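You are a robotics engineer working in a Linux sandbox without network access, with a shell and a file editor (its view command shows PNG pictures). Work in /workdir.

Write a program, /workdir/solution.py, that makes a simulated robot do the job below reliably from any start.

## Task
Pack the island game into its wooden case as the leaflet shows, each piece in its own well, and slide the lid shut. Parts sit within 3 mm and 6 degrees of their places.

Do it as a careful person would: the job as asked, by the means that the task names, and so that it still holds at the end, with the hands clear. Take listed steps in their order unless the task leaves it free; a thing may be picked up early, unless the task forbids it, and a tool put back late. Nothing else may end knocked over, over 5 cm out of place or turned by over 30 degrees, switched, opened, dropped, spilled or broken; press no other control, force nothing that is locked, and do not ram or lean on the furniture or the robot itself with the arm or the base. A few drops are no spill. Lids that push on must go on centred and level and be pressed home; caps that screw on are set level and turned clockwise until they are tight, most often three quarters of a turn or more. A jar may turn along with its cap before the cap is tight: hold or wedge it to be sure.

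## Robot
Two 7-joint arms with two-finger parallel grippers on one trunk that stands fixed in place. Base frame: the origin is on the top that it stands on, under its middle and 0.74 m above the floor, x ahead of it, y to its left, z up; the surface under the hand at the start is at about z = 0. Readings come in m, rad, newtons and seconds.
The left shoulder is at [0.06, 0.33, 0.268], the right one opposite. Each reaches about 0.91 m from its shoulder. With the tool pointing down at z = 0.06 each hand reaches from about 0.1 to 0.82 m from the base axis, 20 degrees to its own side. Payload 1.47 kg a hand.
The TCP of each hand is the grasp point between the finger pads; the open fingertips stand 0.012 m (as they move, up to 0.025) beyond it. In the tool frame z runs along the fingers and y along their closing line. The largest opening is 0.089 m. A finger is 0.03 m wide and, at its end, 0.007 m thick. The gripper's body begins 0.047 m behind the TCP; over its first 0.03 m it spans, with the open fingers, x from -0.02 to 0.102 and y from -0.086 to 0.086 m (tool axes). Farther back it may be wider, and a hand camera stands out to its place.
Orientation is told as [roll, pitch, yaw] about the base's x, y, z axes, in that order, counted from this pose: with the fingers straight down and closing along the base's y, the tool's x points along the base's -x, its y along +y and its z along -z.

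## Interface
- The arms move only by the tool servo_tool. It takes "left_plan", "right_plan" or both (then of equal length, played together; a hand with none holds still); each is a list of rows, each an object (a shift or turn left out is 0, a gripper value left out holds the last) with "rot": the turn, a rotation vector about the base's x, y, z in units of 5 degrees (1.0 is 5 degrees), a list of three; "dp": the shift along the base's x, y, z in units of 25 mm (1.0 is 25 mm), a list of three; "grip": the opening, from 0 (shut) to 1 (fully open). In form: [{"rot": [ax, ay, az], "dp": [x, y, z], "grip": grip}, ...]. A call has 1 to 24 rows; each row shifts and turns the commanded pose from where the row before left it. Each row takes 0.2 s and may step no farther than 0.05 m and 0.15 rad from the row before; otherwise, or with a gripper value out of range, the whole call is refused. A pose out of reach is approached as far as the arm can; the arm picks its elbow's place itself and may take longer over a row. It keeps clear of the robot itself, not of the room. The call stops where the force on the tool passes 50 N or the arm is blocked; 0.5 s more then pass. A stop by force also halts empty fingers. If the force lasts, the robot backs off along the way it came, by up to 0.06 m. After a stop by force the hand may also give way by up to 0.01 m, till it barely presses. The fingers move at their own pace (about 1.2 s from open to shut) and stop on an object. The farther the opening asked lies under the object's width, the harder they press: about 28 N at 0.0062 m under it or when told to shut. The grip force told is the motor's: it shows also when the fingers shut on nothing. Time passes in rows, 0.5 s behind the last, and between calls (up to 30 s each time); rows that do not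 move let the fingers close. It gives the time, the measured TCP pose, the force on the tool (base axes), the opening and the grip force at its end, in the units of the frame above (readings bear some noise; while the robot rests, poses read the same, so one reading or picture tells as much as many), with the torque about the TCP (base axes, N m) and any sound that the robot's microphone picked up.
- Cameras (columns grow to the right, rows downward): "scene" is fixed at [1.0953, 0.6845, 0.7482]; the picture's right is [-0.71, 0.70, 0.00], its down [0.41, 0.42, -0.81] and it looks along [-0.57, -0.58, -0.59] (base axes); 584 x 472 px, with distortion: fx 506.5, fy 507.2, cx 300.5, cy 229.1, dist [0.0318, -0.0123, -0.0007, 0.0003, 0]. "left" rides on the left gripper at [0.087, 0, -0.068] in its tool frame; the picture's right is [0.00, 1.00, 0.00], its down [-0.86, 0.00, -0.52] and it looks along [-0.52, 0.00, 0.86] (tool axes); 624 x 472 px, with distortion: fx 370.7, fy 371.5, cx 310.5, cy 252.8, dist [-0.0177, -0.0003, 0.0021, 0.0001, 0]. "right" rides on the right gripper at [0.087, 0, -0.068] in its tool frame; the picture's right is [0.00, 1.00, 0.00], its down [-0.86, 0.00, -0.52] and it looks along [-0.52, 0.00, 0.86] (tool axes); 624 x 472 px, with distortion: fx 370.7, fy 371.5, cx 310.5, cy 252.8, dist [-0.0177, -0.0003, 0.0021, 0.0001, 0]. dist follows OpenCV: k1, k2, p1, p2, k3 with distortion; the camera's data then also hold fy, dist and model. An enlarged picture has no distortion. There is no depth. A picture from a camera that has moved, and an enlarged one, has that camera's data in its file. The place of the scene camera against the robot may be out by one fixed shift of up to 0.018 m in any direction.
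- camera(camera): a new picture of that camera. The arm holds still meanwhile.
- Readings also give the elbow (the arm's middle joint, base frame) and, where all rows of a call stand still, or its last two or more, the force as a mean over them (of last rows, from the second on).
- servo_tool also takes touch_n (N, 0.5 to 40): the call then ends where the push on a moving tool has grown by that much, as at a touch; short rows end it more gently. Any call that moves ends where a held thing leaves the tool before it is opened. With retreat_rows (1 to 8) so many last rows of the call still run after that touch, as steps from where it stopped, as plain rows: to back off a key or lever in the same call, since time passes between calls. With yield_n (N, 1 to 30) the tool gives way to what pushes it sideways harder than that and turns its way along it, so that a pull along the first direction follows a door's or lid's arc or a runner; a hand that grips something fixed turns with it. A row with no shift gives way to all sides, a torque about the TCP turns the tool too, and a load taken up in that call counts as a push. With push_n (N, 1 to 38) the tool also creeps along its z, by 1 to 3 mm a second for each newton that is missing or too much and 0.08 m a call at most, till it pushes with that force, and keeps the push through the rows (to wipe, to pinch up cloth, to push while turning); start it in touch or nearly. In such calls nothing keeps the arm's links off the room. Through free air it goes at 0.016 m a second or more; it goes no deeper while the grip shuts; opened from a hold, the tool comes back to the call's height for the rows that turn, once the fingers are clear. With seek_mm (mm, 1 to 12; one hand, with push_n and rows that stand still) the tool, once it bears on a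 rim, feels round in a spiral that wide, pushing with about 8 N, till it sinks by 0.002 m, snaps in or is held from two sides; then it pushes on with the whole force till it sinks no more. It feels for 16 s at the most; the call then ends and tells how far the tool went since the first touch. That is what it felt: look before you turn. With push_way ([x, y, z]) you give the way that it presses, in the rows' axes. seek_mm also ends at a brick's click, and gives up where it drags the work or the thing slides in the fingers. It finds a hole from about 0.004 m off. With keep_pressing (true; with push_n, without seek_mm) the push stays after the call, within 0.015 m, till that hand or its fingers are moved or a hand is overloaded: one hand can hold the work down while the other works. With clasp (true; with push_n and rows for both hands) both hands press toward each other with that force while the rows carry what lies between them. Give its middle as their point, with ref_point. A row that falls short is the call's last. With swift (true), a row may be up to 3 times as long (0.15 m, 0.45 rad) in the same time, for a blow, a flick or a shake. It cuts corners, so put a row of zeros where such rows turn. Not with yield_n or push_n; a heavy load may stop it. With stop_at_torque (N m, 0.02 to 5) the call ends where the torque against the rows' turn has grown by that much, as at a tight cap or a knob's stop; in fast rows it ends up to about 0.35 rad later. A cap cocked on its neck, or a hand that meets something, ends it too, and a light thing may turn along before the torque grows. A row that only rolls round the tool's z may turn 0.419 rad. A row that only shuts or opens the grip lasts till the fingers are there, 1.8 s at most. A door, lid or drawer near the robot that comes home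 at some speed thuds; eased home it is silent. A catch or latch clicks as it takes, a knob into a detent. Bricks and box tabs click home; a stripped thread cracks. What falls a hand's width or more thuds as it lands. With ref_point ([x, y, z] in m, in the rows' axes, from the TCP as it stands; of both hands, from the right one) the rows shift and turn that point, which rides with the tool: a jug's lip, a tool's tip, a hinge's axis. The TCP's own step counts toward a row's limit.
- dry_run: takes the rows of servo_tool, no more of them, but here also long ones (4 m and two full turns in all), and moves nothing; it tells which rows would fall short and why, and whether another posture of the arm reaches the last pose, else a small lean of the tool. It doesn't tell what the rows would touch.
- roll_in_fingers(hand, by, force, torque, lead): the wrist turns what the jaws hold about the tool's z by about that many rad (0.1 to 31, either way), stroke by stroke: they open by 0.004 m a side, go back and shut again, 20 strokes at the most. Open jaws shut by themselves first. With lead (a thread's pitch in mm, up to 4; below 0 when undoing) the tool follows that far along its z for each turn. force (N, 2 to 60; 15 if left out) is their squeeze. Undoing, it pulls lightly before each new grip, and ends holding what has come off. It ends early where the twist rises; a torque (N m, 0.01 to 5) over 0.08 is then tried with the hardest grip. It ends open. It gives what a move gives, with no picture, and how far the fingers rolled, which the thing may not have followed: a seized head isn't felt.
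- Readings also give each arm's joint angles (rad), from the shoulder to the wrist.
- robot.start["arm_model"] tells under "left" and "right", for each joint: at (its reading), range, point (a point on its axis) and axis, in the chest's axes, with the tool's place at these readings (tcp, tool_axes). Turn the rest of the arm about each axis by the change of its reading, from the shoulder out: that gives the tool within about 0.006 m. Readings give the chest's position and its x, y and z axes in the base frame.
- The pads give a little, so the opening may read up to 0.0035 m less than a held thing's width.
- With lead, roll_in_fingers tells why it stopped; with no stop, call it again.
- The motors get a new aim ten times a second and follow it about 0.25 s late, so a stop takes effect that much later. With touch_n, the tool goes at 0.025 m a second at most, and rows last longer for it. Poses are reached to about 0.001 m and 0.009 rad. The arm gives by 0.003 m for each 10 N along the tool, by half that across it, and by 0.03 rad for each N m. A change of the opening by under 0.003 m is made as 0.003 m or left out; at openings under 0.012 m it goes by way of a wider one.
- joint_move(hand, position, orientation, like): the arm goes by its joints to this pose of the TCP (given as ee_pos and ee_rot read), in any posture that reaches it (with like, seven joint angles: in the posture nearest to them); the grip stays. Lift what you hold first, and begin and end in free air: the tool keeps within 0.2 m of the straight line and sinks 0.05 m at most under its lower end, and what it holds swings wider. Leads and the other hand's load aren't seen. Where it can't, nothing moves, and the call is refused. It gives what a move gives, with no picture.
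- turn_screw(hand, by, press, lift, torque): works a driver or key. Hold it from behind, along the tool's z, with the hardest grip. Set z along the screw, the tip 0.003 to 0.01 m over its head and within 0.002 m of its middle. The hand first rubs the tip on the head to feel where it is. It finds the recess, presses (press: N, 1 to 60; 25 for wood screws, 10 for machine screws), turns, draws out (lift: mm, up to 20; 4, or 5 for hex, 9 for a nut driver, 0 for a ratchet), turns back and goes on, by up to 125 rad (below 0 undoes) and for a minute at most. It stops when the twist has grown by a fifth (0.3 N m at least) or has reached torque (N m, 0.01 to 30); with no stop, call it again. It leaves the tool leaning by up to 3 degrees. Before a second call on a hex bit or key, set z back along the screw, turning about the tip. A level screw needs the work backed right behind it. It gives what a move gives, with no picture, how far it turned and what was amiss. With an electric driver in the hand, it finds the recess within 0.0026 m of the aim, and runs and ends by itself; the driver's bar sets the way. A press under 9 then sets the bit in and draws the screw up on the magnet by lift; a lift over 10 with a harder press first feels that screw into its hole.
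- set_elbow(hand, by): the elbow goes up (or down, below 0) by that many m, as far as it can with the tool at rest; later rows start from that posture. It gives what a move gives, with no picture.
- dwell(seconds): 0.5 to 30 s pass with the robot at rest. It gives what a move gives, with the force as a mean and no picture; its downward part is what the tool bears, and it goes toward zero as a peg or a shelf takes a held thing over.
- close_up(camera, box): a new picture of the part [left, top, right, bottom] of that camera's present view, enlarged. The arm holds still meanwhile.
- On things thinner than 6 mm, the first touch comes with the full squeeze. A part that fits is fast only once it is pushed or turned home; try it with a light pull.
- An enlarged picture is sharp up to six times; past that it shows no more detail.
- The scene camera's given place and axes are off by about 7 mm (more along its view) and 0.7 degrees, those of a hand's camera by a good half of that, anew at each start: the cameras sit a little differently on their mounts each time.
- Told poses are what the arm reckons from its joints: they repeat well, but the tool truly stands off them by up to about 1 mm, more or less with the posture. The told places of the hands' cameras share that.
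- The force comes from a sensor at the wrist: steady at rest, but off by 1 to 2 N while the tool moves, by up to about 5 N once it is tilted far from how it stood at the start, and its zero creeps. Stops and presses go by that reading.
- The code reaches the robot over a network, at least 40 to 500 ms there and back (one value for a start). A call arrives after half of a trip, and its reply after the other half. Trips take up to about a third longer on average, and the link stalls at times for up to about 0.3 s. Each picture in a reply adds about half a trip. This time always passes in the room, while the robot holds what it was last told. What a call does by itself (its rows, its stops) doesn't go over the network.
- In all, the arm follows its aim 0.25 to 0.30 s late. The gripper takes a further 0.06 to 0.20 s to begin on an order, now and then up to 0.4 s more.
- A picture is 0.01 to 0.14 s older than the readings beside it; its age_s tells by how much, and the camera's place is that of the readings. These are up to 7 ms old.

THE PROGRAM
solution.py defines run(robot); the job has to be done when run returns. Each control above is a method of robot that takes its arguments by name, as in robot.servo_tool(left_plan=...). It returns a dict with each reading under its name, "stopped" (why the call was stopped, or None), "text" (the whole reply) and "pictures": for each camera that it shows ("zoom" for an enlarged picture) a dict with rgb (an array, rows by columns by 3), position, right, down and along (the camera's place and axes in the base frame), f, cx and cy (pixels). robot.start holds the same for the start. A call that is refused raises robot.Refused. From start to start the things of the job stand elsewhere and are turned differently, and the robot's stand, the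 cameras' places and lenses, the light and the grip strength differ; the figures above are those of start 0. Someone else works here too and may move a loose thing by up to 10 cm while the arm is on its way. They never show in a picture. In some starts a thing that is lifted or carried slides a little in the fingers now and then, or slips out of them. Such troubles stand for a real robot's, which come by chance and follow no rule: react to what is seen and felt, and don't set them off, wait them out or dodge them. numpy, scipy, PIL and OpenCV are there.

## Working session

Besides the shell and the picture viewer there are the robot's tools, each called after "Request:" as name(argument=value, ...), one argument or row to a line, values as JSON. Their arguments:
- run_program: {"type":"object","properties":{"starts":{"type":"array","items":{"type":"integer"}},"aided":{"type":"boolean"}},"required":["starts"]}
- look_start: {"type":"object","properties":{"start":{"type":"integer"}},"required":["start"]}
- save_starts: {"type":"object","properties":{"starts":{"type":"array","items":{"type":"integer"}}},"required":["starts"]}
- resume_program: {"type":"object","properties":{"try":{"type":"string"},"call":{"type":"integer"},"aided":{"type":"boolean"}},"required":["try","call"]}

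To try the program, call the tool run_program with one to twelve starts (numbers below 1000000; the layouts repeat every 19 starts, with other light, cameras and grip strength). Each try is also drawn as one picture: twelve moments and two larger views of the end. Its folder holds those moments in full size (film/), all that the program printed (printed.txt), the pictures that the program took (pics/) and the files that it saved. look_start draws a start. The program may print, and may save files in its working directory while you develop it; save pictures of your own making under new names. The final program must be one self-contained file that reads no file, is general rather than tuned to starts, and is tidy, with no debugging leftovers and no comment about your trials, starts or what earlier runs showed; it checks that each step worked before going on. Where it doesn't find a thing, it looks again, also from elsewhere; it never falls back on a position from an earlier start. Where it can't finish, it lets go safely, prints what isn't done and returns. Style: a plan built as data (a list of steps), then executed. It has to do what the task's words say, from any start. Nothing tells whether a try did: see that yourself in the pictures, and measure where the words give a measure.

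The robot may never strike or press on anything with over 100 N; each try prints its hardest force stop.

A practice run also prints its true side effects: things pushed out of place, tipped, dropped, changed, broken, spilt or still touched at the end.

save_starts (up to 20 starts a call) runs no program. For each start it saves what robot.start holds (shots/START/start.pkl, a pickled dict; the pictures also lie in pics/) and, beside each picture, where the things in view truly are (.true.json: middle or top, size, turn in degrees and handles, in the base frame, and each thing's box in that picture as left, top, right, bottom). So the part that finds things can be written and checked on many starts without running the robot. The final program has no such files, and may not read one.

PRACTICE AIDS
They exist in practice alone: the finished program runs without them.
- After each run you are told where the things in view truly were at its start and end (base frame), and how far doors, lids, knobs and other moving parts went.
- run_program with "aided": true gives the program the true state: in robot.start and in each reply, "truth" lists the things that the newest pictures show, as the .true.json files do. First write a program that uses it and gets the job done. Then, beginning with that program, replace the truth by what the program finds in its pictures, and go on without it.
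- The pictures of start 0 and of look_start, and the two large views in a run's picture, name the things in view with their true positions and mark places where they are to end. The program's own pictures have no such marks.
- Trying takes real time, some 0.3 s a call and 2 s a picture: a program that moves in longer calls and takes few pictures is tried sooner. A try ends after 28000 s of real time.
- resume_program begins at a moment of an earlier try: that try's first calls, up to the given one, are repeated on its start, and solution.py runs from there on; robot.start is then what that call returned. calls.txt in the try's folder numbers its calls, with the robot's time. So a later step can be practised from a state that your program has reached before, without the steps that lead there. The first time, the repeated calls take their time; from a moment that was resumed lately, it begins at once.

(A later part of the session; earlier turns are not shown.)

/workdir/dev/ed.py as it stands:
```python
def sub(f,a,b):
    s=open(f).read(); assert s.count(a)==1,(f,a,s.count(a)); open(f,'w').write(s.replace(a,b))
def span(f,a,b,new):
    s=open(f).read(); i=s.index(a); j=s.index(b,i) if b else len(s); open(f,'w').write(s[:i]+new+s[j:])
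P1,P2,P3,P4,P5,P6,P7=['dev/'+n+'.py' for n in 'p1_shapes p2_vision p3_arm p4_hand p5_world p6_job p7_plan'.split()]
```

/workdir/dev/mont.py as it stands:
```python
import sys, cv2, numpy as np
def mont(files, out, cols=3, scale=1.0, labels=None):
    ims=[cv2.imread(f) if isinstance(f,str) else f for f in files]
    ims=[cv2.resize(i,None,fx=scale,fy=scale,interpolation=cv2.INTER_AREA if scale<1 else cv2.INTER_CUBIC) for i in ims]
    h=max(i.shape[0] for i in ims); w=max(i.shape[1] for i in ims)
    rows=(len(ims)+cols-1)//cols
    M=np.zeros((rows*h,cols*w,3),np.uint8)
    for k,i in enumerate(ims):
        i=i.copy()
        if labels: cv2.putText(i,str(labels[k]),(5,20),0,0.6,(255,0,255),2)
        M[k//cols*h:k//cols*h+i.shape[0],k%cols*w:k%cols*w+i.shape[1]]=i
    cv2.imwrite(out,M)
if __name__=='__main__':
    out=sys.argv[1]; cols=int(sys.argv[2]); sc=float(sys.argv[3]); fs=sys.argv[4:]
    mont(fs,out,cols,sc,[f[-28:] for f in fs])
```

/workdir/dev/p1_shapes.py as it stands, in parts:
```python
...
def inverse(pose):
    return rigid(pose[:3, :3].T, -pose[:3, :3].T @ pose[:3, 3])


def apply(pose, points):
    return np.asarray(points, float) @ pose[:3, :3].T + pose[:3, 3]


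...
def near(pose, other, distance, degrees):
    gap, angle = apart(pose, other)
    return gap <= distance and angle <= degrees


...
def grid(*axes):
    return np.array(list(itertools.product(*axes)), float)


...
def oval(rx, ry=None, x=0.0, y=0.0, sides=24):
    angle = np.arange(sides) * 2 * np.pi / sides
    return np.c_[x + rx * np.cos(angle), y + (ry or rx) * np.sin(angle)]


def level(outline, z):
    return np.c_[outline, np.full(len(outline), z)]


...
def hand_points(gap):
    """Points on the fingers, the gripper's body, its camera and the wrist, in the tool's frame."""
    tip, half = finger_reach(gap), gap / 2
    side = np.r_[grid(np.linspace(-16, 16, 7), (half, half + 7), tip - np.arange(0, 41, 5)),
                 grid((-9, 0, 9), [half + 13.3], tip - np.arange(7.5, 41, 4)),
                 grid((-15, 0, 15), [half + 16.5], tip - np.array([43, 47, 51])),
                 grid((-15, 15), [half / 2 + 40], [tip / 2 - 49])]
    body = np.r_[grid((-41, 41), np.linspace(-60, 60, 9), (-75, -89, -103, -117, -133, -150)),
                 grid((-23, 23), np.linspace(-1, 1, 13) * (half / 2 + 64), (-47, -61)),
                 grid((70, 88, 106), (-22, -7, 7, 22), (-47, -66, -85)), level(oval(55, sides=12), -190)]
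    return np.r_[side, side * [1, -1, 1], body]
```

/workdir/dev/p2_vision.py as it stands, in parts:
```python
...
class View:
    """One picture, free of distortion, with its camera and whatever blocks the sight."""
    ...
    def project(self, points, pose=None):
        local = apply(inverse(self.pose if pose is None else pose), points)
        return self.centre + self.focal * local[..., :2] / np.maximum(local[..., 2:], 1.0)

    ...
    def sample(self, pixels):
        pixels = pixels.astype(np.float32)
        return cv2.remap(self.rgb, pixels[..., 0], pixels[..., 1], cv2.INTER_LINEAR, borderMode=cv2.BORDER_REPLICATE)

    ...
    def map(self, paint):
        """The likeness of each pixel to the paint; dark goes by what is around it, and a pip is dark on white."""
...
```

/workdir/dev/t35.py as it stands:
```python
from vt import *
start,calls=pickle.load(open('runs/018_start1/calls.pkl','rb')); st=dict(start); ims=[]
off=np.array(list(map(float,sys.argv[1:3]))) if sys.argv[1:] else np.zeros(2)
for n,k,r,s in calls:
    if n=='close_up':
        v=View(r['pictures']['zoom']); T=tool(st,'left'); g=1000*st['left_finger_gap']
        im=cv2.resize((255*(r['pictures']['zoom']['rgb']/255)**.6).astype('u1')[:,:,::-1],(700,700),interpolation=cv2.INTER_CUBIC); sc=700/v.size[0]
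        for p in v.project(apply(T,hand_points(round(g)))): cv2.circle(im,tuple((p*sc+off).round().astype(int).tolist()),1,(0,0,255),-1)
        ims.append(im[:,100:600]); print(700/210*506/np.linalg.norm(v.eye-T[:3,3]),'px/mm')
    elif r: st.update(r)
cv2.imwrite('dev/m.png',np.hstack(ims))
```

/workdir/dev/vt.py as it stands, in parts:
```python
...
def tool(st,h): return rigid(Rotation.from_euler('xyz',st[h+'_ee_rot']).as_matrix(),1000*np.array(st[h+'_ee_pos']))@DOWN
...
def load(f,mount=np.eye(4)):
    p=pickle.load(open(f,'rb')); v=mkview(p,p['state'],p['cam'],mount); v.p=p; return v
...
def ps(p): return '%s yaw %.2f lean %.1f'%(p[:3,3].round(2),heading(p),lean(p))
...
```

```bash
cd /workdir && cat dev/debug.py dev/faults.py dev/t29.py dev/vt.py dev/fs.py dev/show.py dev/lg.sh dev/lq.sh dev/at.sh
```

```text
# ---- dev only
import pickle as _pk, time as _tm, traceback as _tb, contextlib as _cl
np.set_printoptions(suppress=True,linewidth=200)
def _ps(p): return '(%.1f %.1f %.1f y%.1f l%.1f)'%(*p[:3,3],heading(p),lean(p))
def _ts(p): return '(%.1f %.1f %.1f y%.1f l%.1f)'%(*p[:3,3],tool_yaw(p),lean(p@DOWN))
def _s(x):
    if isinstance(x,Fit): return '%s e%.2f p%.2f s%.2f m%.2f'%(_ps(x.pose),x.edges,x.paint,x.seen,merit(x))
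    if isinstance(x,np.ndarray) and x.shape==(4,4): return _ts(x) if x[2,2]<-.3 else _ps(x)
    if isinstance(x,np.ndarray): return str(x.round(2)) if x.size<9 else 'arr'
    if isinstance(x,Hand): return x.name
    if isinstance(x,View): return 'V%s'%getattr(x,'n','?')
    if isinstance(x,(list,tuple)): return '['+' '.join(_s(k) for k in x[:4])+']'
    if isinstance(x,float): return '%.2f'%x
    if isinstance(x,(Block,Shape,Worker,World)) or callable(x): return ''
    return str(x)[:110]
_D=[0]; _CALLS=[]; _PK=[None]
def _wrap(o,n,pre=False):
    f=o[n] if isinstance(o,dict) else getattr(o,n,None)
    if f is None: return
    def g(*a,**k):
        t=' '.join(x for x in map(_s,a) if x)
        if a and isinstance(a[0],Worker): _PK[0]=a[0]
        if pre: print(' '*_D[0]+'>',n,t)
        _D[0]+=1
        try: r=f(*a,**k)
        finally: _D[0]-=1
        if not pre: print(' '*_D[0]+n,t,'=>',_s(r))
        elif r is not None: print(' '*_D[0]+'<',n,_s(r))
        return r
    o.__setitem__(n,g) if isinstance(o,dict) else setattr(o,n,g)
for _c in (Worker,Packer):
    for _n,_f in list(vars(_c).items()):
        if callable(_f) and _n not in ('__init__','other','nearer_hand','room','posture','raised','rise','engage','park','travel','lid_trouble','read_print','check_load','vantages','swing','look','seat_error','reaches','holder','lid_place','is_seated','lid_offset','lowest','looker'): _wrap(_c,_n,True)
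for _n in ('detect','refit','shows_seated','lid_shortfall'): _wrap(World,_n)
_wrap(World,'locate',True)
PLAN=[s._replace(action=getattr(Packer,s.action.__name__)) for s in PLAN]
for _n in ('solve_mount','find_tray','choose_grip','tumble'):
    def _mk(n,f):
        def g(*a,**k):
            r=f(*a,**k); print(' '*_D[0]+n,'=>',_s(r) if n!='solve_mount' else ((twist_to(np.eye(4),r[0])*[1,1,1,57.3,57.3,57.3]).round(2),_s(r[1:]))); return r
        return g
    globals()[_n]=_mk(_n,globals()[_n])
_rf=refine
def refine(*a,**k):
    r=_rf(*a,**k)
    import sys
    f=sys._getframe(1)
    while f.f_code.co_name.startswith('<'): f=f.f_back
    if f.f_code.co_name not in ('detect','refit','tumble','find_leaflet') and not (f.f_code.co_name=='fit_from' and f.f_back.f_code.co_name[0]=='<'): print(' '*_D[0]+'refine',_s(a[0]),_s(a[2]),'=>',_s(r))
    return r
_vi=View.__init__
def _vinit(s,p,*a,**k): _vi(s,p,*a,**k); s.n=len(_CALLS)
View.__init__=_vinit
class _Rec:
    def __init__(s,r): s.r=r; s.start=r.start; s.Refused=r.Refused
    def __getattr__(s,n):
        def g(**k):
            try: r=getattr(s.r,n)(**k)
            except s.r.Refused as e: print(' '*_D[0]+'REFUSED',n,e); _CALLS.append((n,k,None,None)); raise
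            r=dict(r); P=_PK[0]
            _CALLS.append((n,k,r,P and dict(packed=set(P.world.packed),handled=set(P.handled),stand=P.stand,lost=dict(P.world.lost),offsets={h.name:list(h.offsets) for h in P.hands},poses={a:b.copy() for a,b in P.poses.items()},hands={h.name:(h.mount,h.gains,h.load and tuple(h.load)) for h in (P.left,P.right)})))
            h=k.get('hand') or ('left' if 'left_plan' in k else 'right' if 'right_plan' in k else None)
            if h:
                p=rigid(Rotation.from_euler('xyz',r[h+'_ee_rot']).as_matrix(),1000*np.array(r[h+'_ee_pos']))@DOWN
                o={a:b for a,b in k.items() if a not in('hand','position','orientation','like',h+'_plan')}
                print(' '*_D[0]+'#%d t%.0f %s %s'%(len(_CALLS),r['time_s'],h[0],n[0]),_ts(p),'F',*r[h+'_contact_force'],'T',*r[h+'_torque'],'g%.1f/%.0f'%(1000*r[h+'_finger_gap'],r[h+'_grasp_force']),'q3 %.2f'%r[h+'_joint angles'][2],o or '',(r['stopped'] or '')[15:90].split(';')[0],*[l for l in r['text'].split('\n') if 'sound' in l or 'heard' in l])
            return r
        return g
def _restore(P,snap):
    P.poses.update(snap['poses']); W=P.world
    W.packed=set(snap.get('packed',[n for n in WELLS if n not in P.poses])); W.shapes['case']=CaseShape(W.packed)
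    P.handled=set(snap.get('handled',W.packed)); P.stand=snap.get('stand',P.poses['case']); W.lost=snap.get('lost',{})
    for h in P.hands: h.offsets=snap.get('offsets',{}).get(h.name,[0.])
    for h in (P.left,P.right):
        h.mount,h.gains,l=snap['hands'][h.name]; h.load=l and Load(*l)
_run=globals().get('experiment',run)
def run(robot):
    import io
    o=io.StringIO(); t=_tm.process_time()
    with _cl.redirect_stdout(o):
        try: _run(_Rec(robot))
        except Exception: _tb.print_exc(file=o); print('CRASH')
    open('log.txt','w').write(o.getvalue())
    _pk.dump((dict(robot.start),_CALLS),open('calls.pkl','wb'))
    L=[l.split(': ',1)[1] if l.startswith('Trying') else l[:150] for l in o.getvalue().split('\n') if l.startswith(('Trying','Not done','The game','CRASH')) and not('slipped' in l and '_Faulty' in globals())]
    print(' '.join(k+('x%d'%len(g))*(len(g)>1) for k,g in ((k,list(g)) for k,g in itertools.groupby(L))),'cpu %.0f'%(_tm.process_time()-t))
def _resume(robot,d,i=-1,first=None):
    st,calls=_pk.load(open('/workdir/runs/%s/calls.pkl'%d,'rb'))
    if first: st=_pk.load(open('/workdir/runs/%s/calls.pkl'%first,'rb'))[0]
    robot.start={**st,**{k:v for k,v in dict(robot.start).items() if k!='pictures'}}
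    P=Packer(robot); _restore(P,calls[i][3]); _PK[0]=P; return P
def _tr(r):
    print('TRUTH',[(t['name'][:9],t['centre'],t['yaw'],t.get('tilt')) for t in r.get('truth') or [] if 'lid' in t['name'] or 'case' in t['name']])
# dev only: drop held pieces on purpose, to practise the recovery
_P_DROP=0.8; _DROPPED=set()
class _Faulty:
    def __init__(s,r): s.r=r; s.start=r.start; s.Refused=r.Refused; s.rng=np.random.default_rng(int(abs(r.start['left_ee_pos'][0]*1e5+r.start['pictures']['left']['f']*1e3)))
    def __getattr__(s,n): return getattr(s.r,n)
    def joint_move(s,**k):
        h=getattr(_PK[0],k['hand']); L=h.load
        if L and L.name in _WHAT and L.name not in _DROPPED:
            if L.name in WELLS or s.rng.random()<.45: _DROPPED.add(L.name)
            else: return s.r.joint_move(**k)
            if s.rng.random()<_P_DROP or L.name not in WELLS:
                goal=rigid(Rotation.from_euler('xyz',k['orientation']).as_matrix(),1000*np.array(k['position']))@DOWN
                t=twist_to(h.pose,goal); t[3:]*=min(1,.5/max(np.linalg.norm(t[3:]),1e-6)); n=max(int(np.linalg.norm(t[:3])/s.rng.uniform(25,45))+1,5)
                i=max(0,min(n,int(s.rng.integers(-1,n+2))-2))
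                rows=[{'dp':(t[:3]/n/25).tolist(),'rot':(np.degrees(t[3:])/n/5).tolist()} for _ in range(min(n,i+3))]+[{}]
                rows[i]={**rows[i],'grip':min(1,(h.gap+4)/OPEN)}
                print('FAULT',L.name,i,n)
                s.r.servo_tool(**{h.name+'_plan':rows})
                r=dict(s.r.servo_tool(**{h.name+'_plan':[{'grip':max(0,L.width-7)/OPEN}]})); r['stopped']='fault'; return r
        return s.r.joint_move(**k)
_WHAT=set(WELLS)
_plain=run
def experiment(robot):
    global ATTEMPTS; ATTEMPTS=5
    robot=_Faulty(robot); P=Packer(robot); bad=[]
    for step in PLAN:
        if bad and step.action.__name__!='pack' and 'well' not in step.aim or bad and 'all' in step.aim.split(): break
        if not carry_out(robot,P,step):
            bad.append(step.aim)
            for last in GIVING_UP: carry_out(robot,P,last)
    print('Not done' if bad else 'The game is packed',*bad)
from vt import *
class R: pass
def packer(d,i):
    start,calls=pickle.load(open('runs/%s/calls.pkl'%d,'rb')); r=R(); r.start=start; P=Packer(r); s=calls[i][3]; W=P.world
    P.poses.update(s['poses']); W.packed=set(s.get('packed',[n for n in WELLS if n not in P.poses])); W.shapes['case']=CaseShape(W.packed); return P,calls
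def tell(P,name):
    t=time.time()
    try: h,g,goal,fin=P.plan_move(name)
    except Trouble as e: print(name,'NONE %.1fs'%(time.time()-t)); return
    a,b=P.poses[name]@g.pose,goal@g.pose
    print(name,h.name,'final' if fin else 'lay %.0f'%lean(goal),'w',g.width,g.opening,'rel',(inverse(g.pose)[:3,3]-[0,0,finger_reach(g.width)]).round(1),'pick y%.0f l%.0f'%(tool_yaw(a),lean(a@DOWN)),'place',b[:3,3].round(),'y%.0f l%.0f'%(tool_yaw(b),lean(b@DOWN)),'%.1fs'%(time.time()-t))
    return goal,fin
if __name__=='__main__':
    P,calls=packer('013_start5',62)
    for n in WELLS: tell(P,n); P.world.note_packed(n)
    for d,n,i in (('013_start6','coin pot',-1),('013_start10','lighthouse',-1),('015_start16','red box',89),('015_start18','green box',126),('015_start18','orange deck',345)):
        P,calls=packer(d,i); print(ps(P.poses[n]))
        for _ in range(4):
            r=tell(P,n)
            if not r or r[1]: break
            P.poses[n]=r[0]
import glob,pickle,json,time,sys
for f in sorted(glob.glob('dev/p[1-6]_*.py')): exec(compile(open(f).read(),f,'exec'))
from mont import mont
def tool(st,h): return rigid(Rotation.from_euler('xyz',st[h+'_ee_rot']).as_matrix(),1000*np.array(st[h+'_ee_pos']))@DOWN
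def mkview(p,st,h,mount=np.eye(4)): return View(p,mount,[b.at(tool(st,h)) for b in finger_blocks(1000*st[h+'_finger_gap'])] if h!='scene' else [])
def load(f,mount=np.eye(4)):
    p=pickle.load(open(f,'rb')); v=mkview(p,p['state'],p['cam'],mount); v.p=p; return v
def draw(v,items,blocks=(),sc=1):
    im=cv2.resize(np.clip(v.rgb,0,255).astype('u1')[:,:,::-1],None,fx=sc,fy=sc,interpolation=cv2.INTER_CUBIC)
    for sh,pose in items:
        c=Contour(v,sh,pose,blocks)
        for p,o in zip(c.pixels,c.outline): cv2.circle(im,tuple(np.rint(((p+.5)*sc-.5)*16).astype(int).tolist()),16,(0,255,0) if o else (255,0,255),-1,cv2.LINE_AA,4)
    return im
def ps(p): return '%s yaw %.2f lean %.1f'%(p[:3,3].round(2),heading(p),lean(p))
def fs(f): return '%s e%.2f p%.2f s%.2f'%(ps(f.pose),f.edges,f.paint,f.seen)
np.set_printoptions(suppress=True,linewidth=200)
def truth(s):
    T={}
    for c in ('scene','left','right'):
        for t in json.load(open('shots/%d/pics/000_%s.true.json'%(s,c)))['things']:
            T[t['name'],tuple(t['centre'])]=t
    return tposes(list(T.values()))
def tposes(T):
    P={}; bx=[t for t in T if t['name']=='player box']; dk=[t for t in T if 'deck' in t['name']]
    def pose(t,z=None,dy=0): c=1000*np.array(t['centre']); return shift(c[0],c[1],c[2] if z is None else z)@turn('z',t['yaw']+dy)
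    for n,t in zip(('red box','blue box','green box','yellow box'),bx): P[n]=pose(t)
    for n,t in zip(('teal deck','orange deck'),dk): P[n]=pose(t)
    for t in T:
        n=t['name']
        if 'case' in n: P['case']=pose(t,0)
        if 'lid' in n: P['lid']=pose(t)@shift(z=-10.5)
        if 'leaflet' in n: P['leaflet']=pose(t,0)@shift(y=-26.5)
        if 'tray' in n: P['left tray' if t['centre'][1]>0 else 'right tray']=pose(t,0)
        if 'die' in n: P['second die' if t['centre'][1]>0.1 else 'first die']=pose(t)
        if 'timer' in n: P['sand timer']=pose(t,None,-90)
        if 'pawn' in n: P['lighthouse']=pose(t)
        if 'pot' in n: P['coin pot']=pose(t)
    return P
def runviews(d,final=True):
    """{call number: View} with the last mount; also start and calls."""
    start,calls=pickle.load(open(d+'/calls.pkl','rb'))
    st=dict(start); last=[c[3] for c in calls if c[3]][-1]; V={}
    for i,(n,k,r,s) in enumerate(calls):
        if r is None: continue
        if n in('camera','close_up'):
            h=k['camera']; m,g,l=(last if final else s)['hands'][h]
            v=View(r['pictures'][h if n=='camera' else 'zoom'],m,[b.at(tool(st,h)) for b in finger_blocks(1000*st[h+'_finger_gap'])],g)
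            v.h=h; v.tool=tool(st,h); v.snap=s; v.truth=r.get('truth'); v.raw=r['pictures'][h if n=='camera' else 'zoom']['rgb']; v.st=dict(st); V[i+1]=v
        else: st.update(r)
    return V,start,calls
import sys,re,glob,pickle
for d in sorted(glob.glob('runs/%s*'%sys.argv[1])):
    print(d); cur=None; out=''
    for l in open(d+'/log.txt'):
        l=l.strip()
        if l.startswith('> pack ') and l[7:]!=cur:
            if len(out)>len(cur or '')+22: print(out[:int(sys.argv[2]) if sys.argv[2:] else 330])
            cur=l[7:]; out=' '+cur+':'
        m=re.match(r'#(\d+)',l)
        if m: n=m[1]
        if l.startswith('FAULT'): out+=' DROP#'+n
        if l.startswith('refit') and ' 2.00 False' in l: last=re.sub(r'\.\d(?=[ )])','',l.split('=> ')[1].split(' e')[0])+l[-5:]
        if l.startswith('< locate') and cur: out+=' '+last if 'True' in l else ' NOLOC'
        if l.startswith('< plan_move'): out+=' seat' if 'True]' in l else ' lay'
        if l.startswith('Trying') and 'slipped' not in l: out+=' !'+l.split(': ')[1].replace('the '+cur,'')[:22]+'#'+n
        if l.startswith('> review'): break
    print(out[:330])
from vt import *
d=sys.argv[1]; V,start,calls=runviews(d); ims=[]
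sc=float(sys.argv[2])
for a in sys.argv[3:]:
    n=int(a); im=V[n].raw[:,:,::-1].copy(); cv2.putText(im,a,(5,20),0,.7,(0,255,0),2); ims.append(cv2.resize(im,None,fx=sc,fy=sc))
c=2 if len(ims)<=4 else 3
while len(ims)%c: ims.append(ims[0]*0)
cv2.imwrite('dev/m.png',np.vstack([np.hstack(ims[i:i+c]) for i in range(0,len(ims),c)]))
#!/bin/bash
# lg.sh run [from-pattern]
sed 's/ q3 [-0-9.]* */ /; s/[0-9]* (\(right\|left\) hand): the force on the tool changed by as much as was asked/TOUCH/; s/{.touch_n.: \([0-9.]*\)}/t\1/' /workdir/runs/$1/log.txt | cut -c1-${W:-160}
#!/bin/bash
# lq.sh RUN from-pattern : quiet log
n=$(grep -n "$2" /workdir/runs/$1/log.txt | head -1 | cut -d: -f1)
/workdir/dev/lg.sh $1 | tail -n +${n:-1} | grep -v "refit \|detect \|follow\|refine \|find_tray\|< inspect\|> locate\|> spot\|< spot\|> measure_load" | sed 's/ T [-0-9.]* [-0-9.]* [-0-9.]* / /; s/^ *//'
#!/bin/bash
# at.sh RUN call before after
n=$(grep -n "#$2 t" /workdir/runs/$1/log.txt | head -1 | cut -d: -f1)
W=${W:-170} /workdir/dev/lg.sh $1 | sed -n "$((n-$3)),$((n+$4))p" | grep -v "follow\|detect " | sed 's/ T [-0-9.]* [-0-9.]* [-0-9.]* / /; s/^ *//'
echo ---
```

```bash
cd /workdir && cat > dev/t36.py <<'E'
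from vt import *
start,calls=pickle.load(open('runs/018_start1/calls.pkl','rb')); st=dict(start); ims=[]
for n,k,r,s in calls:
    if n=='close_up':
        z=r['pictures']['zoom']; v=View(z); T=tool(st,'left'); g=1000*st['left_finger_gap']
        print(k, {a:b for a,b in z.items() if a!='rgb'}, z['rgb'].shape, T[:3,3], apply(inverse(T),v.eye))
    elif r: st.update(r)
print({a:b for a,b in start['pictures']['scene'].items() if a!='rgb'})
E
python3 dev/t36.py; python3 dev/t35.py
```

```text
{'camera': 'scene', 'box': [234, 76, 444, 286]} {'position': array([0.8285, 0.7204, 0.684 ]), 'right': array([-0.9149,  0.4037,  0.    ]), 'down': array([ 0.2406,  0.5452, -0.8031]), 'along': array([-0.3242, -0.7347, -0.5959]), 'f': 1321.2, 'cx': 204.9, 'cy': 345.9, 'age_s': 0.072} (475, 584, 3) [547.9 201.2 186.9] [   1.70353683 -764.07826235 -107.67969614]
{'camera': 'scene', 'box': [234, 76, 444, 286]} {'position': array([0.8285, 0.7204, 0.684 ]), 'right': array([-0.9149,  0.4037,  0.    ]), 'down': array([ 0.2406,  0.5452, -0.8031]), 'along': array([-0.3242, -0.7347, -0.5959]), 'f': 1321.2, 'cx': 204.9, 'cy': 345.9, 'age_s': 0.127} (475, 584, 3) [547.7 201.3 186.7] [   0.67407797  763.64355057 -111.6638406 ]
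{'camera': 'scene', 'box': [234, 76, 444, 286]} {'position': array([0.8285, 0.7204, 0.684 ]), 'right': array([-0.9149,  0.4037,  0.    ]), 'down': array([ 0.2406,  0.5452, -0.8031]), 'along': array([-0.3242, -0.7347, -0.5959]), 'f': 1321.2, 'cx': 204.9, 'cy': 345.9, 'age_s': 0.077} (475, 584, 3) [547.7 201.1 186.7] [ 764.23300651    0.88139385 -108.51522892]
{'camera': 'scene', 'box': [234, 76, 444, 286]} {'position': array([0.8285, 0.7204, 0.684 ]), 'right': array([-0.9149,  0.4037,  0.    ]), 'down': array([ 0.2406,  0.5452, -0.8031]), 'along': array([-0.3242, -0.7347, -0.5959]), 'f': 1321.2, 'cx': 204.9, 'cy': 345.9, 'age_s': 0.063} (475, 584, 3) [547.7 201.1 186.7] [ 764.23300651    0.88139385 -108.51522892]
{'position': array([0.8285, 0.7204, 0.684 ]), 'right': array([-0.9149,  0.4037,  0.    ]), 'down': array([ 0.2406,  0.5452, -0.8031]), 'along': array([-0.3242, -0.7347, -0.5959]), 'f': 582.1, 'cx': 300.5, 'cy': 229.1, 'fy': 582.9, 'dist': array([ 0.0318, -0.0123, -0.0007,  0.0003,  0.    ]), 'model': 'radial', 'age_s': 0.104}
2.185847988368958 px/mm
2.185467518652394 px/mm
2.1850866057616365 px/mm
2.1850866057616365 px/mm
```

View /workdir/dev/m.png

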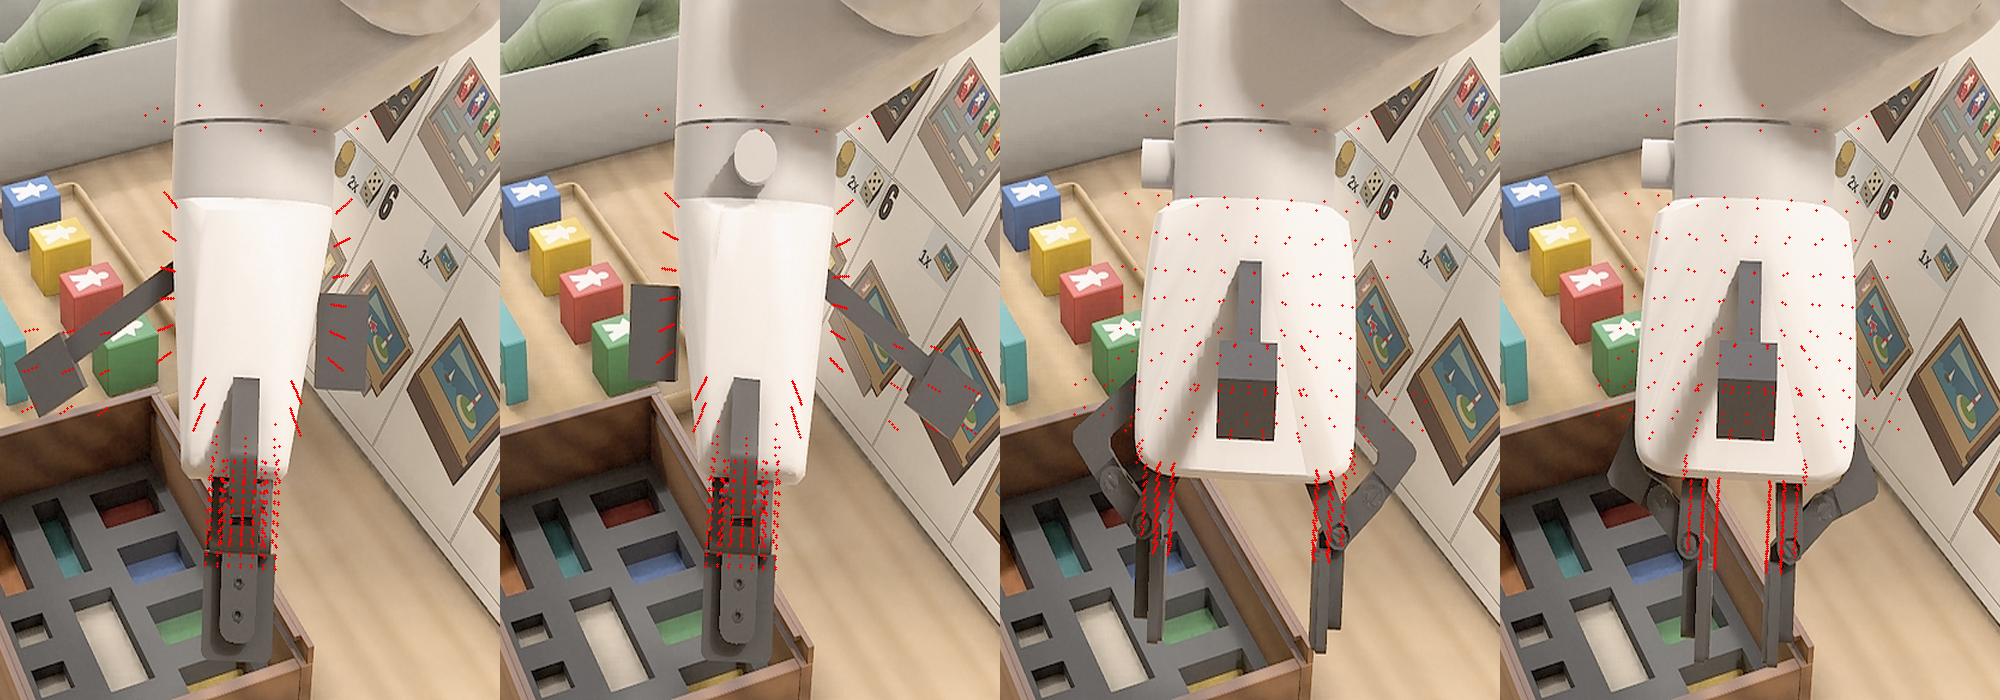

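```bash
cd /workdir && cat > dev/t35.py <<'E'
from vt import *
start,calls=pickle.load(open('runs/018_start1/calls.pkl','rb')); st=dict(start); ims=[]
off=np.array(list(map(float,sys.argv[1:3]))) if sys.argv[1:] else np.zeros(2)
S=3.0
for n,k,r,s in calls:
    if n=='close_up':
        v=View(r['pictures']['zoom']); T=tool(st,'left'); g=1000*st['left_finger_gap']
        e=apply(inverse(T),v.eye); ax=0 if abs(e[1])>abs(e[0]) else 1
        if ax==0 and e[1]>0: continue
        lo=-80 if ax==0 else -100
        u,w=np.meshgrid(np.arange(lo,lo+200,1/S),np.arange(-200,35,1/S))
        P=np.zeros(u.shape+(3,)); P[...,ax]=u; P[...,2]=w
        im=np.ascontiguousarray((255*(v.sample(v.project(apply(T,P))+off).clip(0,255)/255)**.6).astype('u1')[:,:,::-1])
        for t in range(-200,120,20):
            cv2.line(im,(int((t-lo)*S),0),(int((t-lo)*S),900),(200,160,0),1); cv2.putText(im,str(t),(int((t-lo)*S)+2,12),0,.4,(255,0,0))
            cv2.line(im,(0,int((t+200)*S)),(900,int((t+200)*S)),(200,160,0),1); cv2.putText(im,str(t),(2,int((t+200)*S)-2),0,.4,(255,0,0))
        for p in hand_points(round(g)):
            q=e+(p-e)*(-e[1-ax])/(p-e)[1-ax]
            cv2.circle(im,(int((q[ax]-lo)*S),int((q[2]+200)*S)),1,(0,0,255),-1)
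        ims.append(im)
    elif r: st.update(r)
cv2.imwrite('dev/m.png',np.hstack(ims))
E
python3 dev/t35.py
```

```text
(no output)
```

View /workdir/dev/m.png

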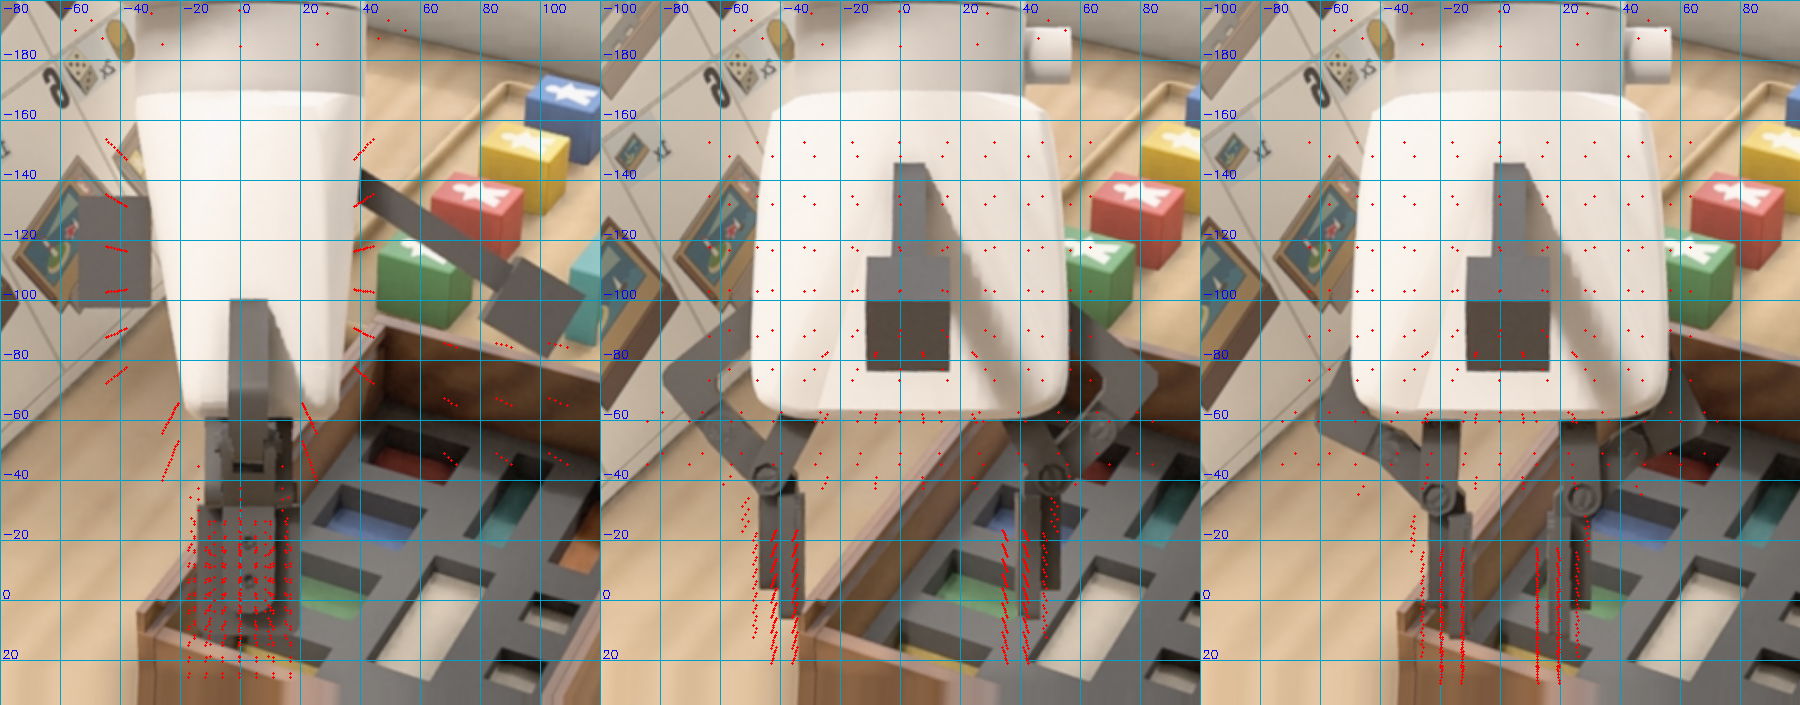

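```bash
cd /workdir && python3 - <<'E'
exec(open('dev/ed.py').read())
span(P1,'    side = np.r_[grid(np.linspace(-16, 16, 7)',None,'''    finger = np.r_[grid(np.linspace(-16, 16, 7), (half, half + 7), tip - np.arange(0, 41, 5)),
                   grid((-9, 0, 9), [half + 13.3], tip - np.arange(7.5, 41, 4)),
                   grid((-15, 0, 15), [half + 16.5], tip - np.array([43, 47, 51])),
                   grid((-15, 15), [half / 2 + 40], [tip / 2 - 49]),
                   grid((-8, 8), [half / 2 + 52], [tip / 2 - 52]),
                   grid((-8, 8), [half / 2 + 64], (-47, -61, -72))]
    body = [(side * (15.5 - 0.16 * z), y, z) for side, y, z in grid((-1, 1), range(-51, 52, 17), range(-47, -160, -12))]
    plug = grid((-58, -44), range(-40, 41, 20), (-82, -95, -108, -121))
    camera = [(x, y, z) for y in (-15, 0, 15)
              for x, z in ((114, -86), (108, -73), (100, -62), (87, -69), (74, -78), (64, -98), (49, -108))]
    return np.r_[finger, finger * [1, -1, 1], body, grid([0], range(-51, 52, 17), [-47]), plug, camera,
                 level(oval(55, sides=12), -170), level(oval(55, sides=12), -200)]
''')
E
python3 dev/t35.py -5 -25; python3 dev/fs.py 017 400 | cut -c1-400; grep -n "< locate True" -B3 runs/017_start23/log.txt | grep "2.00 False" | cut -c1-200 | sed 's/  */ /g' | head -30
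```

```text
runs/017_start20
 red box: seat DROP#42 (434 -259 22 y85 l0)m0.96 seat
 blue box: seat DROP#90 (429 -386 22 y88 l0)m0.97 lay ! is not between the fi#115 (434 -416 22 y86 l0)m0.97 seat
 green box: seat DROP#161 (432 -139 15 y59 l89)m0.94 lay (436 -263 20 y89 l90)m0.94 lay ! is not between the fi#209 (436 -263 20 y-119 l90)m0.95 lay ! is not between the fi#232 (436 -263 20 y102 l90)m0.95 lay (508 -384 66 y60 l0)m0.92 seat
 yellow box: seat DROP#310 (427 -309 22 y92 l0)m0.89 seat
 orange deck: (508 -372 26 y90 l0)m0.90 (509 -372 26 y90 l0)m0.89 seat DROP#418 (532 -268 25 y89 l0)m0.88 seat
 sand timer: seat DROP#466 (589 -342 16 y-93 l0)m0.88 seat
 lighthouse: seat DROP#514 (591 -208 24 y9 l0)m0.78 seat
 coin pot: seat DROP#569 (589 136 23 y-111 l140)m0.82 lay (606 203 20 y24 l0)m0.77 seat
 first die: seat DROP#647 NOLOC (595 -86 30 y88 l90)m0.86 !there is no way to tak#673 (595 -87 30 y88 l90)m0.89 !there is no way to tak#687 (595 -87 29 y88 l91)m0.86 !there is no way to tak#701 (595 -87 30 y88 l90)m0.87 !there is no way to tak#715
 second die: seat DROP#728 (574 215 14 y102 l92)m0.80 lay (605 252 14 y120 l0)m0.75 seat
runs/017_start23
 blue box: seat DROP#80 (431 36 2 y-90 l88)m0.77 NOLOC NOLOC (435 88 3 y86 l86)m0.67 !there is no way to tak#146 (431 36 1 y-89 l88)m0.74 (434 89 0 y-21 l126)m0.66 !there is no way to tak#173 (431 35 1 y-89 l89)m0.74 (433 88 4 y77 l87)m0.63 !there is no way to tak#199 (431 36 1 y-89 l88)m0.74 !there is no way to tak#213
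 green box: (434 88 0 y89 l34)m0.55 !there is no way to tak#231 (433 88 4 y84 l87)m0.69 !there is no way to tak#245 (432 88 3 y82 l87)m0.67 !there is no way to tak#259 (435 88 3 y76 l87)m0.67 !there is no way to tak#273 (433 89 1 y-90 l89)m0.68 !there is no way to tak#287
 yellow box: seat DROP#300 (431 -21 59 y6 l89)m0.90 (435 80 4 y89 l90)m0.67 lay (432 -175 20 y72 l89)m0.95 lay (446 -286 22 y119 l0)m0.95 seat
 teal deck: seat DROP#413 (468 6 42 y179 l104)m0.95 (433 87 -1 y89 l90)m0.78 (433 38 4 y91 l7)m0.45 lay (537 -156 13 y0 l90)m0.96 lay !something is in the wa#489 (536 -156 13 y0 l90)m0.96 (433 87 -1 y89 l90)m0.78 (433 40 0 y-84 l115)m0.78 lay !something is in the wa#539 (536 -156 13 y-179 l90)m0.96 (433 87 -1 y89 l90)m0.80 lay !something is in the wa#573 (536 -156 12 y0 l90)m0.96 (432 86 -1 y89 l9
 orange deck: seat DROP#657 (516 -231 26 y87 l0)m0.93 (433 86 -1 y89 l90)m0.77 seat
 sand timer: seat DROP#725 (535 -131 16 y-111 l0)m0.92 (433 88 -0 y89 l89)m0.82 seat
 coin pot: seat DROP#806 (584 242 15 y-170 l178)m0.76 (433 88 -1 y89 l90)m0.77 (435 38 -0 y92 l121)m0.68 lay (610 373 19 y18 l178)m0.78 lay (610 373 19 y104 l178)m0.77 lay (610 373 20 y-68 l178)m0.79 lay (610 373 20 y111 l179)m0.78 lay (610 372 20 y-49 l178)m0.75 ! does not sit in its w#965 (610 372 20 y136 l178)m0.79 (433 88 -1 y89 l89)m0.79 lay (610 373 20 y-163 l178)m0.80 lay (610 372 20 y-81 l
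 second die: seat DROP#1428 (625 462 14 y121 l0)m0.79 (436 90 1 y90 l125)m0.71 seat
runs/017_start31
 blue box: seat DROP#64 (430 -418 22 y100 l0)m0.95 seat
 yellow box: seat DROP#132 (482 59 42 y-87 l89)m0.95 seat
 teal deck: seat DROP#184 (565 -57 29 y-168 l90)m0.95 lay (536 -255 13 y0 l90)m0.94 lay !something is in the wa#234 (536 -255 13 y-179 l90)m0.95 lay !something is in the wa#258 (536 -255 13 y-179 l90)m0.95 lay (535 -255 26 y89 l0)m0.91 seat
 orange deck: seat DROP#330 (518 -363 26 y89 l0)m0.89 seat
 sand timer: seat DROP#378 (579 -218 42 y121 l89)m0.80 lay (466 -266 16 y59 l0)m0.91 seat
 coin pot: seat DROP#476 (542 215 19 y9 l91)m0.86 lay (604 253 20 y-85 l0)m0.86 seat
 second die: seat
runs/017_start35
 green box: seat DROP#92 (436 -201 22 y90 l0)m0.96 seat
 yellow box: seat DROP#140 (442 -331 22 y78 l0)m0.96 seat
 teal deck: seat DROP#188 (550 -59 29 y12 l90)m0.96 lay (540 -253 13 y0 l90)m0.95 lay !something is in the wa#238 (540 -253 13 y0 l90)m0.95 lay !something is in the wa#260 (540 -253 13 y-179 l90)m0.95 lay !something is in the wa#284 (540 -253 13 y0 l90)m0.95 lay (469 -263 26 y0 l0)m0.95 seat
 lighthouse: seat DROP#394 (592 -234 14 y-1 l91)m0.85 lay (558 -364 25 y53 l0)m0.80 seat
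 first die: seat DROP#491 (593 -141 10 y130 l1)m0.85 seat !something is in the wa#516 (593 -141 9 y129 l1)m0.85 seat ! is not between the fi#538 (593 -141 9 y130 l1)m0.85 seat
 second die: (616 324 14 y94 l0)m0.89 seat DROP#613 (579 147 9 y90 l1)m0.89 seat ! is not between the fi#640 (579 147 9 y89 l0)m0.90 seat
226- refit blue box [V89 V91 V93] (431.5 37.1 2.4 y-90.2 l88.1) 2.00 False => (431.5 36.9 2.3 y-90.2 l88.1) e0.76 p0.78 s0.56 m0.77
345- refit green box [V143 V145 V147] (435.2 88.6 3.5 y83.5 l85.5) 2.00 False => (435.4 88.5 3.7 y86.7 l86.0) e0.85 p0.83 s0.19 m0.67
385- refit blue box [V152 V154 V156] (431.3 36.0 1.4 y-89.6 l88.9) 2.00 False => (431.3 36.0 1.4 y-89.6 l88.9) e0.73 p0.74 s0.56 m0.74
432- refit green box [V167 V169 V171] (434.6 89.8 0.5 y131.6 l54.1) 2.00 False => (434.6 89.6 0.3 y-21.0 l126.0) e0.67 p0.92 s0.27 m0.66
481- refit blue box [V178 V180 V182] (431.5 35.7 1.7 y-89.3 l89.3) 2.00 False => (431.5 35.7 1.7 y-89.3 l89.3) e0.75 p0.73 s0.57 m0.74
528- refit green box [V193 V195 V197] (433.4 88.4 3.8 y76.3 l86.7) 2.00 False => (433.1 88.1 4.1 y77.6 l87.8) e0.91 p0.62 s0.17 m0.63
577- refit blue box [V204 V206 V208] (431.5 36.0 1.4 y-89.4 l88.8) 2.00 False => (431.5 36.0 1.4 y-89.4 l88.8) e0.75 p0.73 s0.56 m0.74
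644- refit green box [V223 V225 V227] (435.5 87.8 0.7 y89.8 l34.9) 2.00 False => (434.3 88.1 0.8 y89.7 l34.1) e0.48 p0.78 s0.35 m0.55
702- refit green box [V237 V239 V241] (433.7 87.9 4.7 y62.5 l88.2) 2.00 False => (433.6 88.1 4.4 y84.5 l87.5) e0.74 p0.60 s0.49 m0.69
760- refit green box [V251 V253 V255] (433.4 87.8 4.3 y45.3 l89.1) 2.00 False => (432.9 88.3 3.8 y82.3 l87.5) e0.78 p0.62 s0.33 m0.67
818- refit green box [V265 V267 V269] (435.4 88.3 3.7 y76.5 l86.6) 2.00 False => (435.4 88.1 3.9 y76.6 l87.3) e0.87 p0.66 s0.23 m0.67
876- refit green box [V279 V281 V283] (432.9 89.1 1.5 y-90.3 l90.1) 2.00 False => (433.0 89.1 1.5 y-90.3 l89.9) e0.67 p0.69 s0.57 m0.68
970- refit yellow box [V309 V311 V313] (430.9 -21.4 59.0 y5.7 l89.8) 2.00 False => (431.0 -21.4 59.1 y6.4 l89.8) e0.87 p0.97 s1.00 m0.90
1017- refit green box [V324 V326 V328] (436.9 82.1 4.4 y86.9 l93.6) 2.00 False => (435.8 80.8 4.1 y89.0 l90.7) e0.64 p0.83 s0.35 m0.67
1081- refit yellow box [V353 V355 V357] (432.9 -175.1 20.4 y72.3 l89.7) 2.00 False => (432.9 -175.1 20.4 y72.1 l89.7) e0.94 p0.98 s1.00 m0.95
1136- refit yellow box [V380 V382 V384] (446.7 -286.1 22.3 y119.8 l0.1) 2.00 False => (446.7 -286.1 22.3 y119.8 l0.1) e0.97 p0.93 s1.00 m0.95
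1243- refit teal deck [V422 V424 V426] (468.7 6.1 42.3 y179.8 l104.5) 2.00 False => (468.7 6.1 42.4 y179.8 l104.5) e0.95 p0.93 s1.00 m0.95
1290- refit green box [V437 V439 V441] (433.3 86.8 -1.6 y89.5 l90.8) 2.00 False => (433.1 87.0 -1.6 y89.6 l90.3) e0.73 p0.92 s0.38 m0.78
1335- refit blue box [V452 V454 V456] (433.5 37.7 4.2 y91.4 l6.4) 2.00 False => (433.5 38.0 4.0 y91.6 l7.4) e0.48 p0.40 s0.75 m0.45
1390- refit teal deck [V477 V479 V481] (537.0 -156.6 13.3 y0.1 l90.3) 2.00 False => (537.0 -156.6 13.3 y0.1 l90.3) e0.99 p0.89 s1.00 m0.96
1439- refit teal deck [V497 V499 V501] (536.9 -156.6 13.2 y0.1 l90.4) 2.00 False => (536.9 -156.6 13.2 y0.1 l90.4) e0.99 p0.90 s1.00 m0.96
1486- refit green box [V512 V514 V516] (433.1 87.0 -1.0 y89.7 l90.2) 2.00 False => (433.0 87.0 -1.0 y89.7 l90.2) e0.72 p0.92 s0.38 m0.78
1533- refit blue box [V527 V529 V531] (435.1 40.4 1.0 y91.2 l64.2) 2.00 False => (433.4 40.3 0.8 y-84.1 l115.8) e0.79 p0.92 s0.33 m0.78
1580- refit teal deck [V545 V547 V549] (536.9 -156.6 13.2 y-179.9 l90.3) 2.00 False => (536.9 -156.6 13.2 y-179.9 l90.3) e0.99 p0.89 s1.00 m0.96
1626- refit green box [V560 V562 V564] (433.2 87.4 -1.2 y89.9 l90.6) 2.00 False => (433.2 87.5 -1.2 y89.9 l90.7) e0.76 p0.92 s0.38 m0.80
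1682- refit teal deck [V581 V583 V585] (536.9 -156.5 12.9 y0.0 l90.3) 2.00 False => (536.9 -156.5 12.9 y0.0 l90.3) e0.99 p0.89 s1.00 m0.96
1729- refit green box [V596 V598 V600] (432.9 87.0 -1.6 y89.8 l90.4) 2.00 False => (432.9 86.9 -1.6 y89.8 l90.4) e0.71 p0.92 s0.38 m0.77
1791- refit teal deck [V624 V626 V628] (466.6 -163.8 26.3 y-0.1 l0.2) 2.00 False => (466.6 -163.8 26.3 y-0.1 l0.2) e0.97 p0.89 s1.00 m0.94
1895- refit orange deck [V666 V668 V670] (516.3 -231.1 26.0 y87.8 l0.5) 2.00 False => (516.3 -231.1 26.0 y87.8 l0.5) e0.91 p0.98 s1.00 m0.93
1942- refit green box [V681 V683 V685] (433.3 86.3 -1.6 y89.8 l90.2) 2.00 False => (433.3 86.3 -1.6 y89.8 l90.1) e0.71 p0.92 s0.38 m0.77
```

```bash
cd /workdir && cat > dev/t36.py <<'E'
from vt import *
start,calls=pickle.load(open('runs/%s/calls.pkl'%sys.argv[1],'rb')); n=sys.argv[2]; last=None
for i,(c,k,r,s) in enumerate(calls):
    if s:
        p=s['poses'].get(n)
        if (p is None)!=(last is None) or p is not None and not near(p,last,8,15): print(i+1,p is not None and ps(p)); last=p
E
python3 dev/t36.py 017_start20 "orange deck" | head -8; grep -n "orange deck" runs/017_start20/log.txt | head -12 | cut -c1-260 | sed 's/  */ /g'
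```

```text
18 [574.1  -99.15  42.  ] yaw 88.26 lean 0.0
388 False
396 [ 508.9  -372.46   27.  ] yaw 90.37 lean 0.0
410 [ 508.95 -372.29   27.  ] yaw -89.51 lean 0.0
419 [ 509.23 -371.94   98.6 ] yaw -89.67 lean 0.3
421 False
432 [ 532.71 -268.37   27.  ] yaw 89.26 lean 0.0
438 [ 532.71 -268.37   27.  ] yaw -90.74 lean 0.0
38: > spot orange deck V17
39: detect orange deck V17 => [(574.1 -99.1 42.0 y88.3 l0.0) e0.65 p0.76 s0.94 m0.69 (574.1 -99.1 42.0 y-91.7 l0.0) e0.65 p0.76 s0.94 m0.69 (583.6 -107.9 42.0 y128.7 l0.0) e0.37 p0.57 s0.83 m0.44 (583.6 -107.9 42.0 y-51.3 l0.0) e0.37 p0.57 s0.83 m0.44]
163: refit orange deck [V61] (574.1 -99.1 42.0 y88.3 l0.0) 3.00 => (577.3 -98.7 42.0 y89.6 l0.0) e0.64 p0.83 s0.87 m0.70
280: > survey right [green box yellow box teal deck orange deck]
286: refit orange deck [V109] (577.3 -98.7 42.0 y89.6 l0.0) 3.00 => (577.4 -99.2 42.0 y89.9 l0.0) e0.64 p0.81 s0.87 m0.70
345: > survey right [green box yellow box teal deck orange deck]
351: refit orange deck [V132] (577.4 -99.2 42.0 y89.9 l0.0) 3.00 => (577.5 -98.4 42.0 y89.9 l0.0) e0.65 p0.83 s0.87 m0.71
468: > survey right [yellow box teal deck orange deck sand timer]
473: refit orange deck [V180] (577.5 -98.4 42.0 y89.9 l0.0) 3.00 => (577.1 -98.4 42.0 y89.8 l0.0) e0.63 p0.86 s0.87 m0.71
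585: > survey right [yellow box teal deck orange deck sand timer]
590: refit orange deck [V226] (577.1 -98.4 42.0 y89.8 l0.0) 3.00 => (577.2 -98.7 42.0 y89.8 l0.0) e0.64 p0.82 s0.87 m0.70
649: > survey right [yellow box teal deck orange deck sand timer]
```

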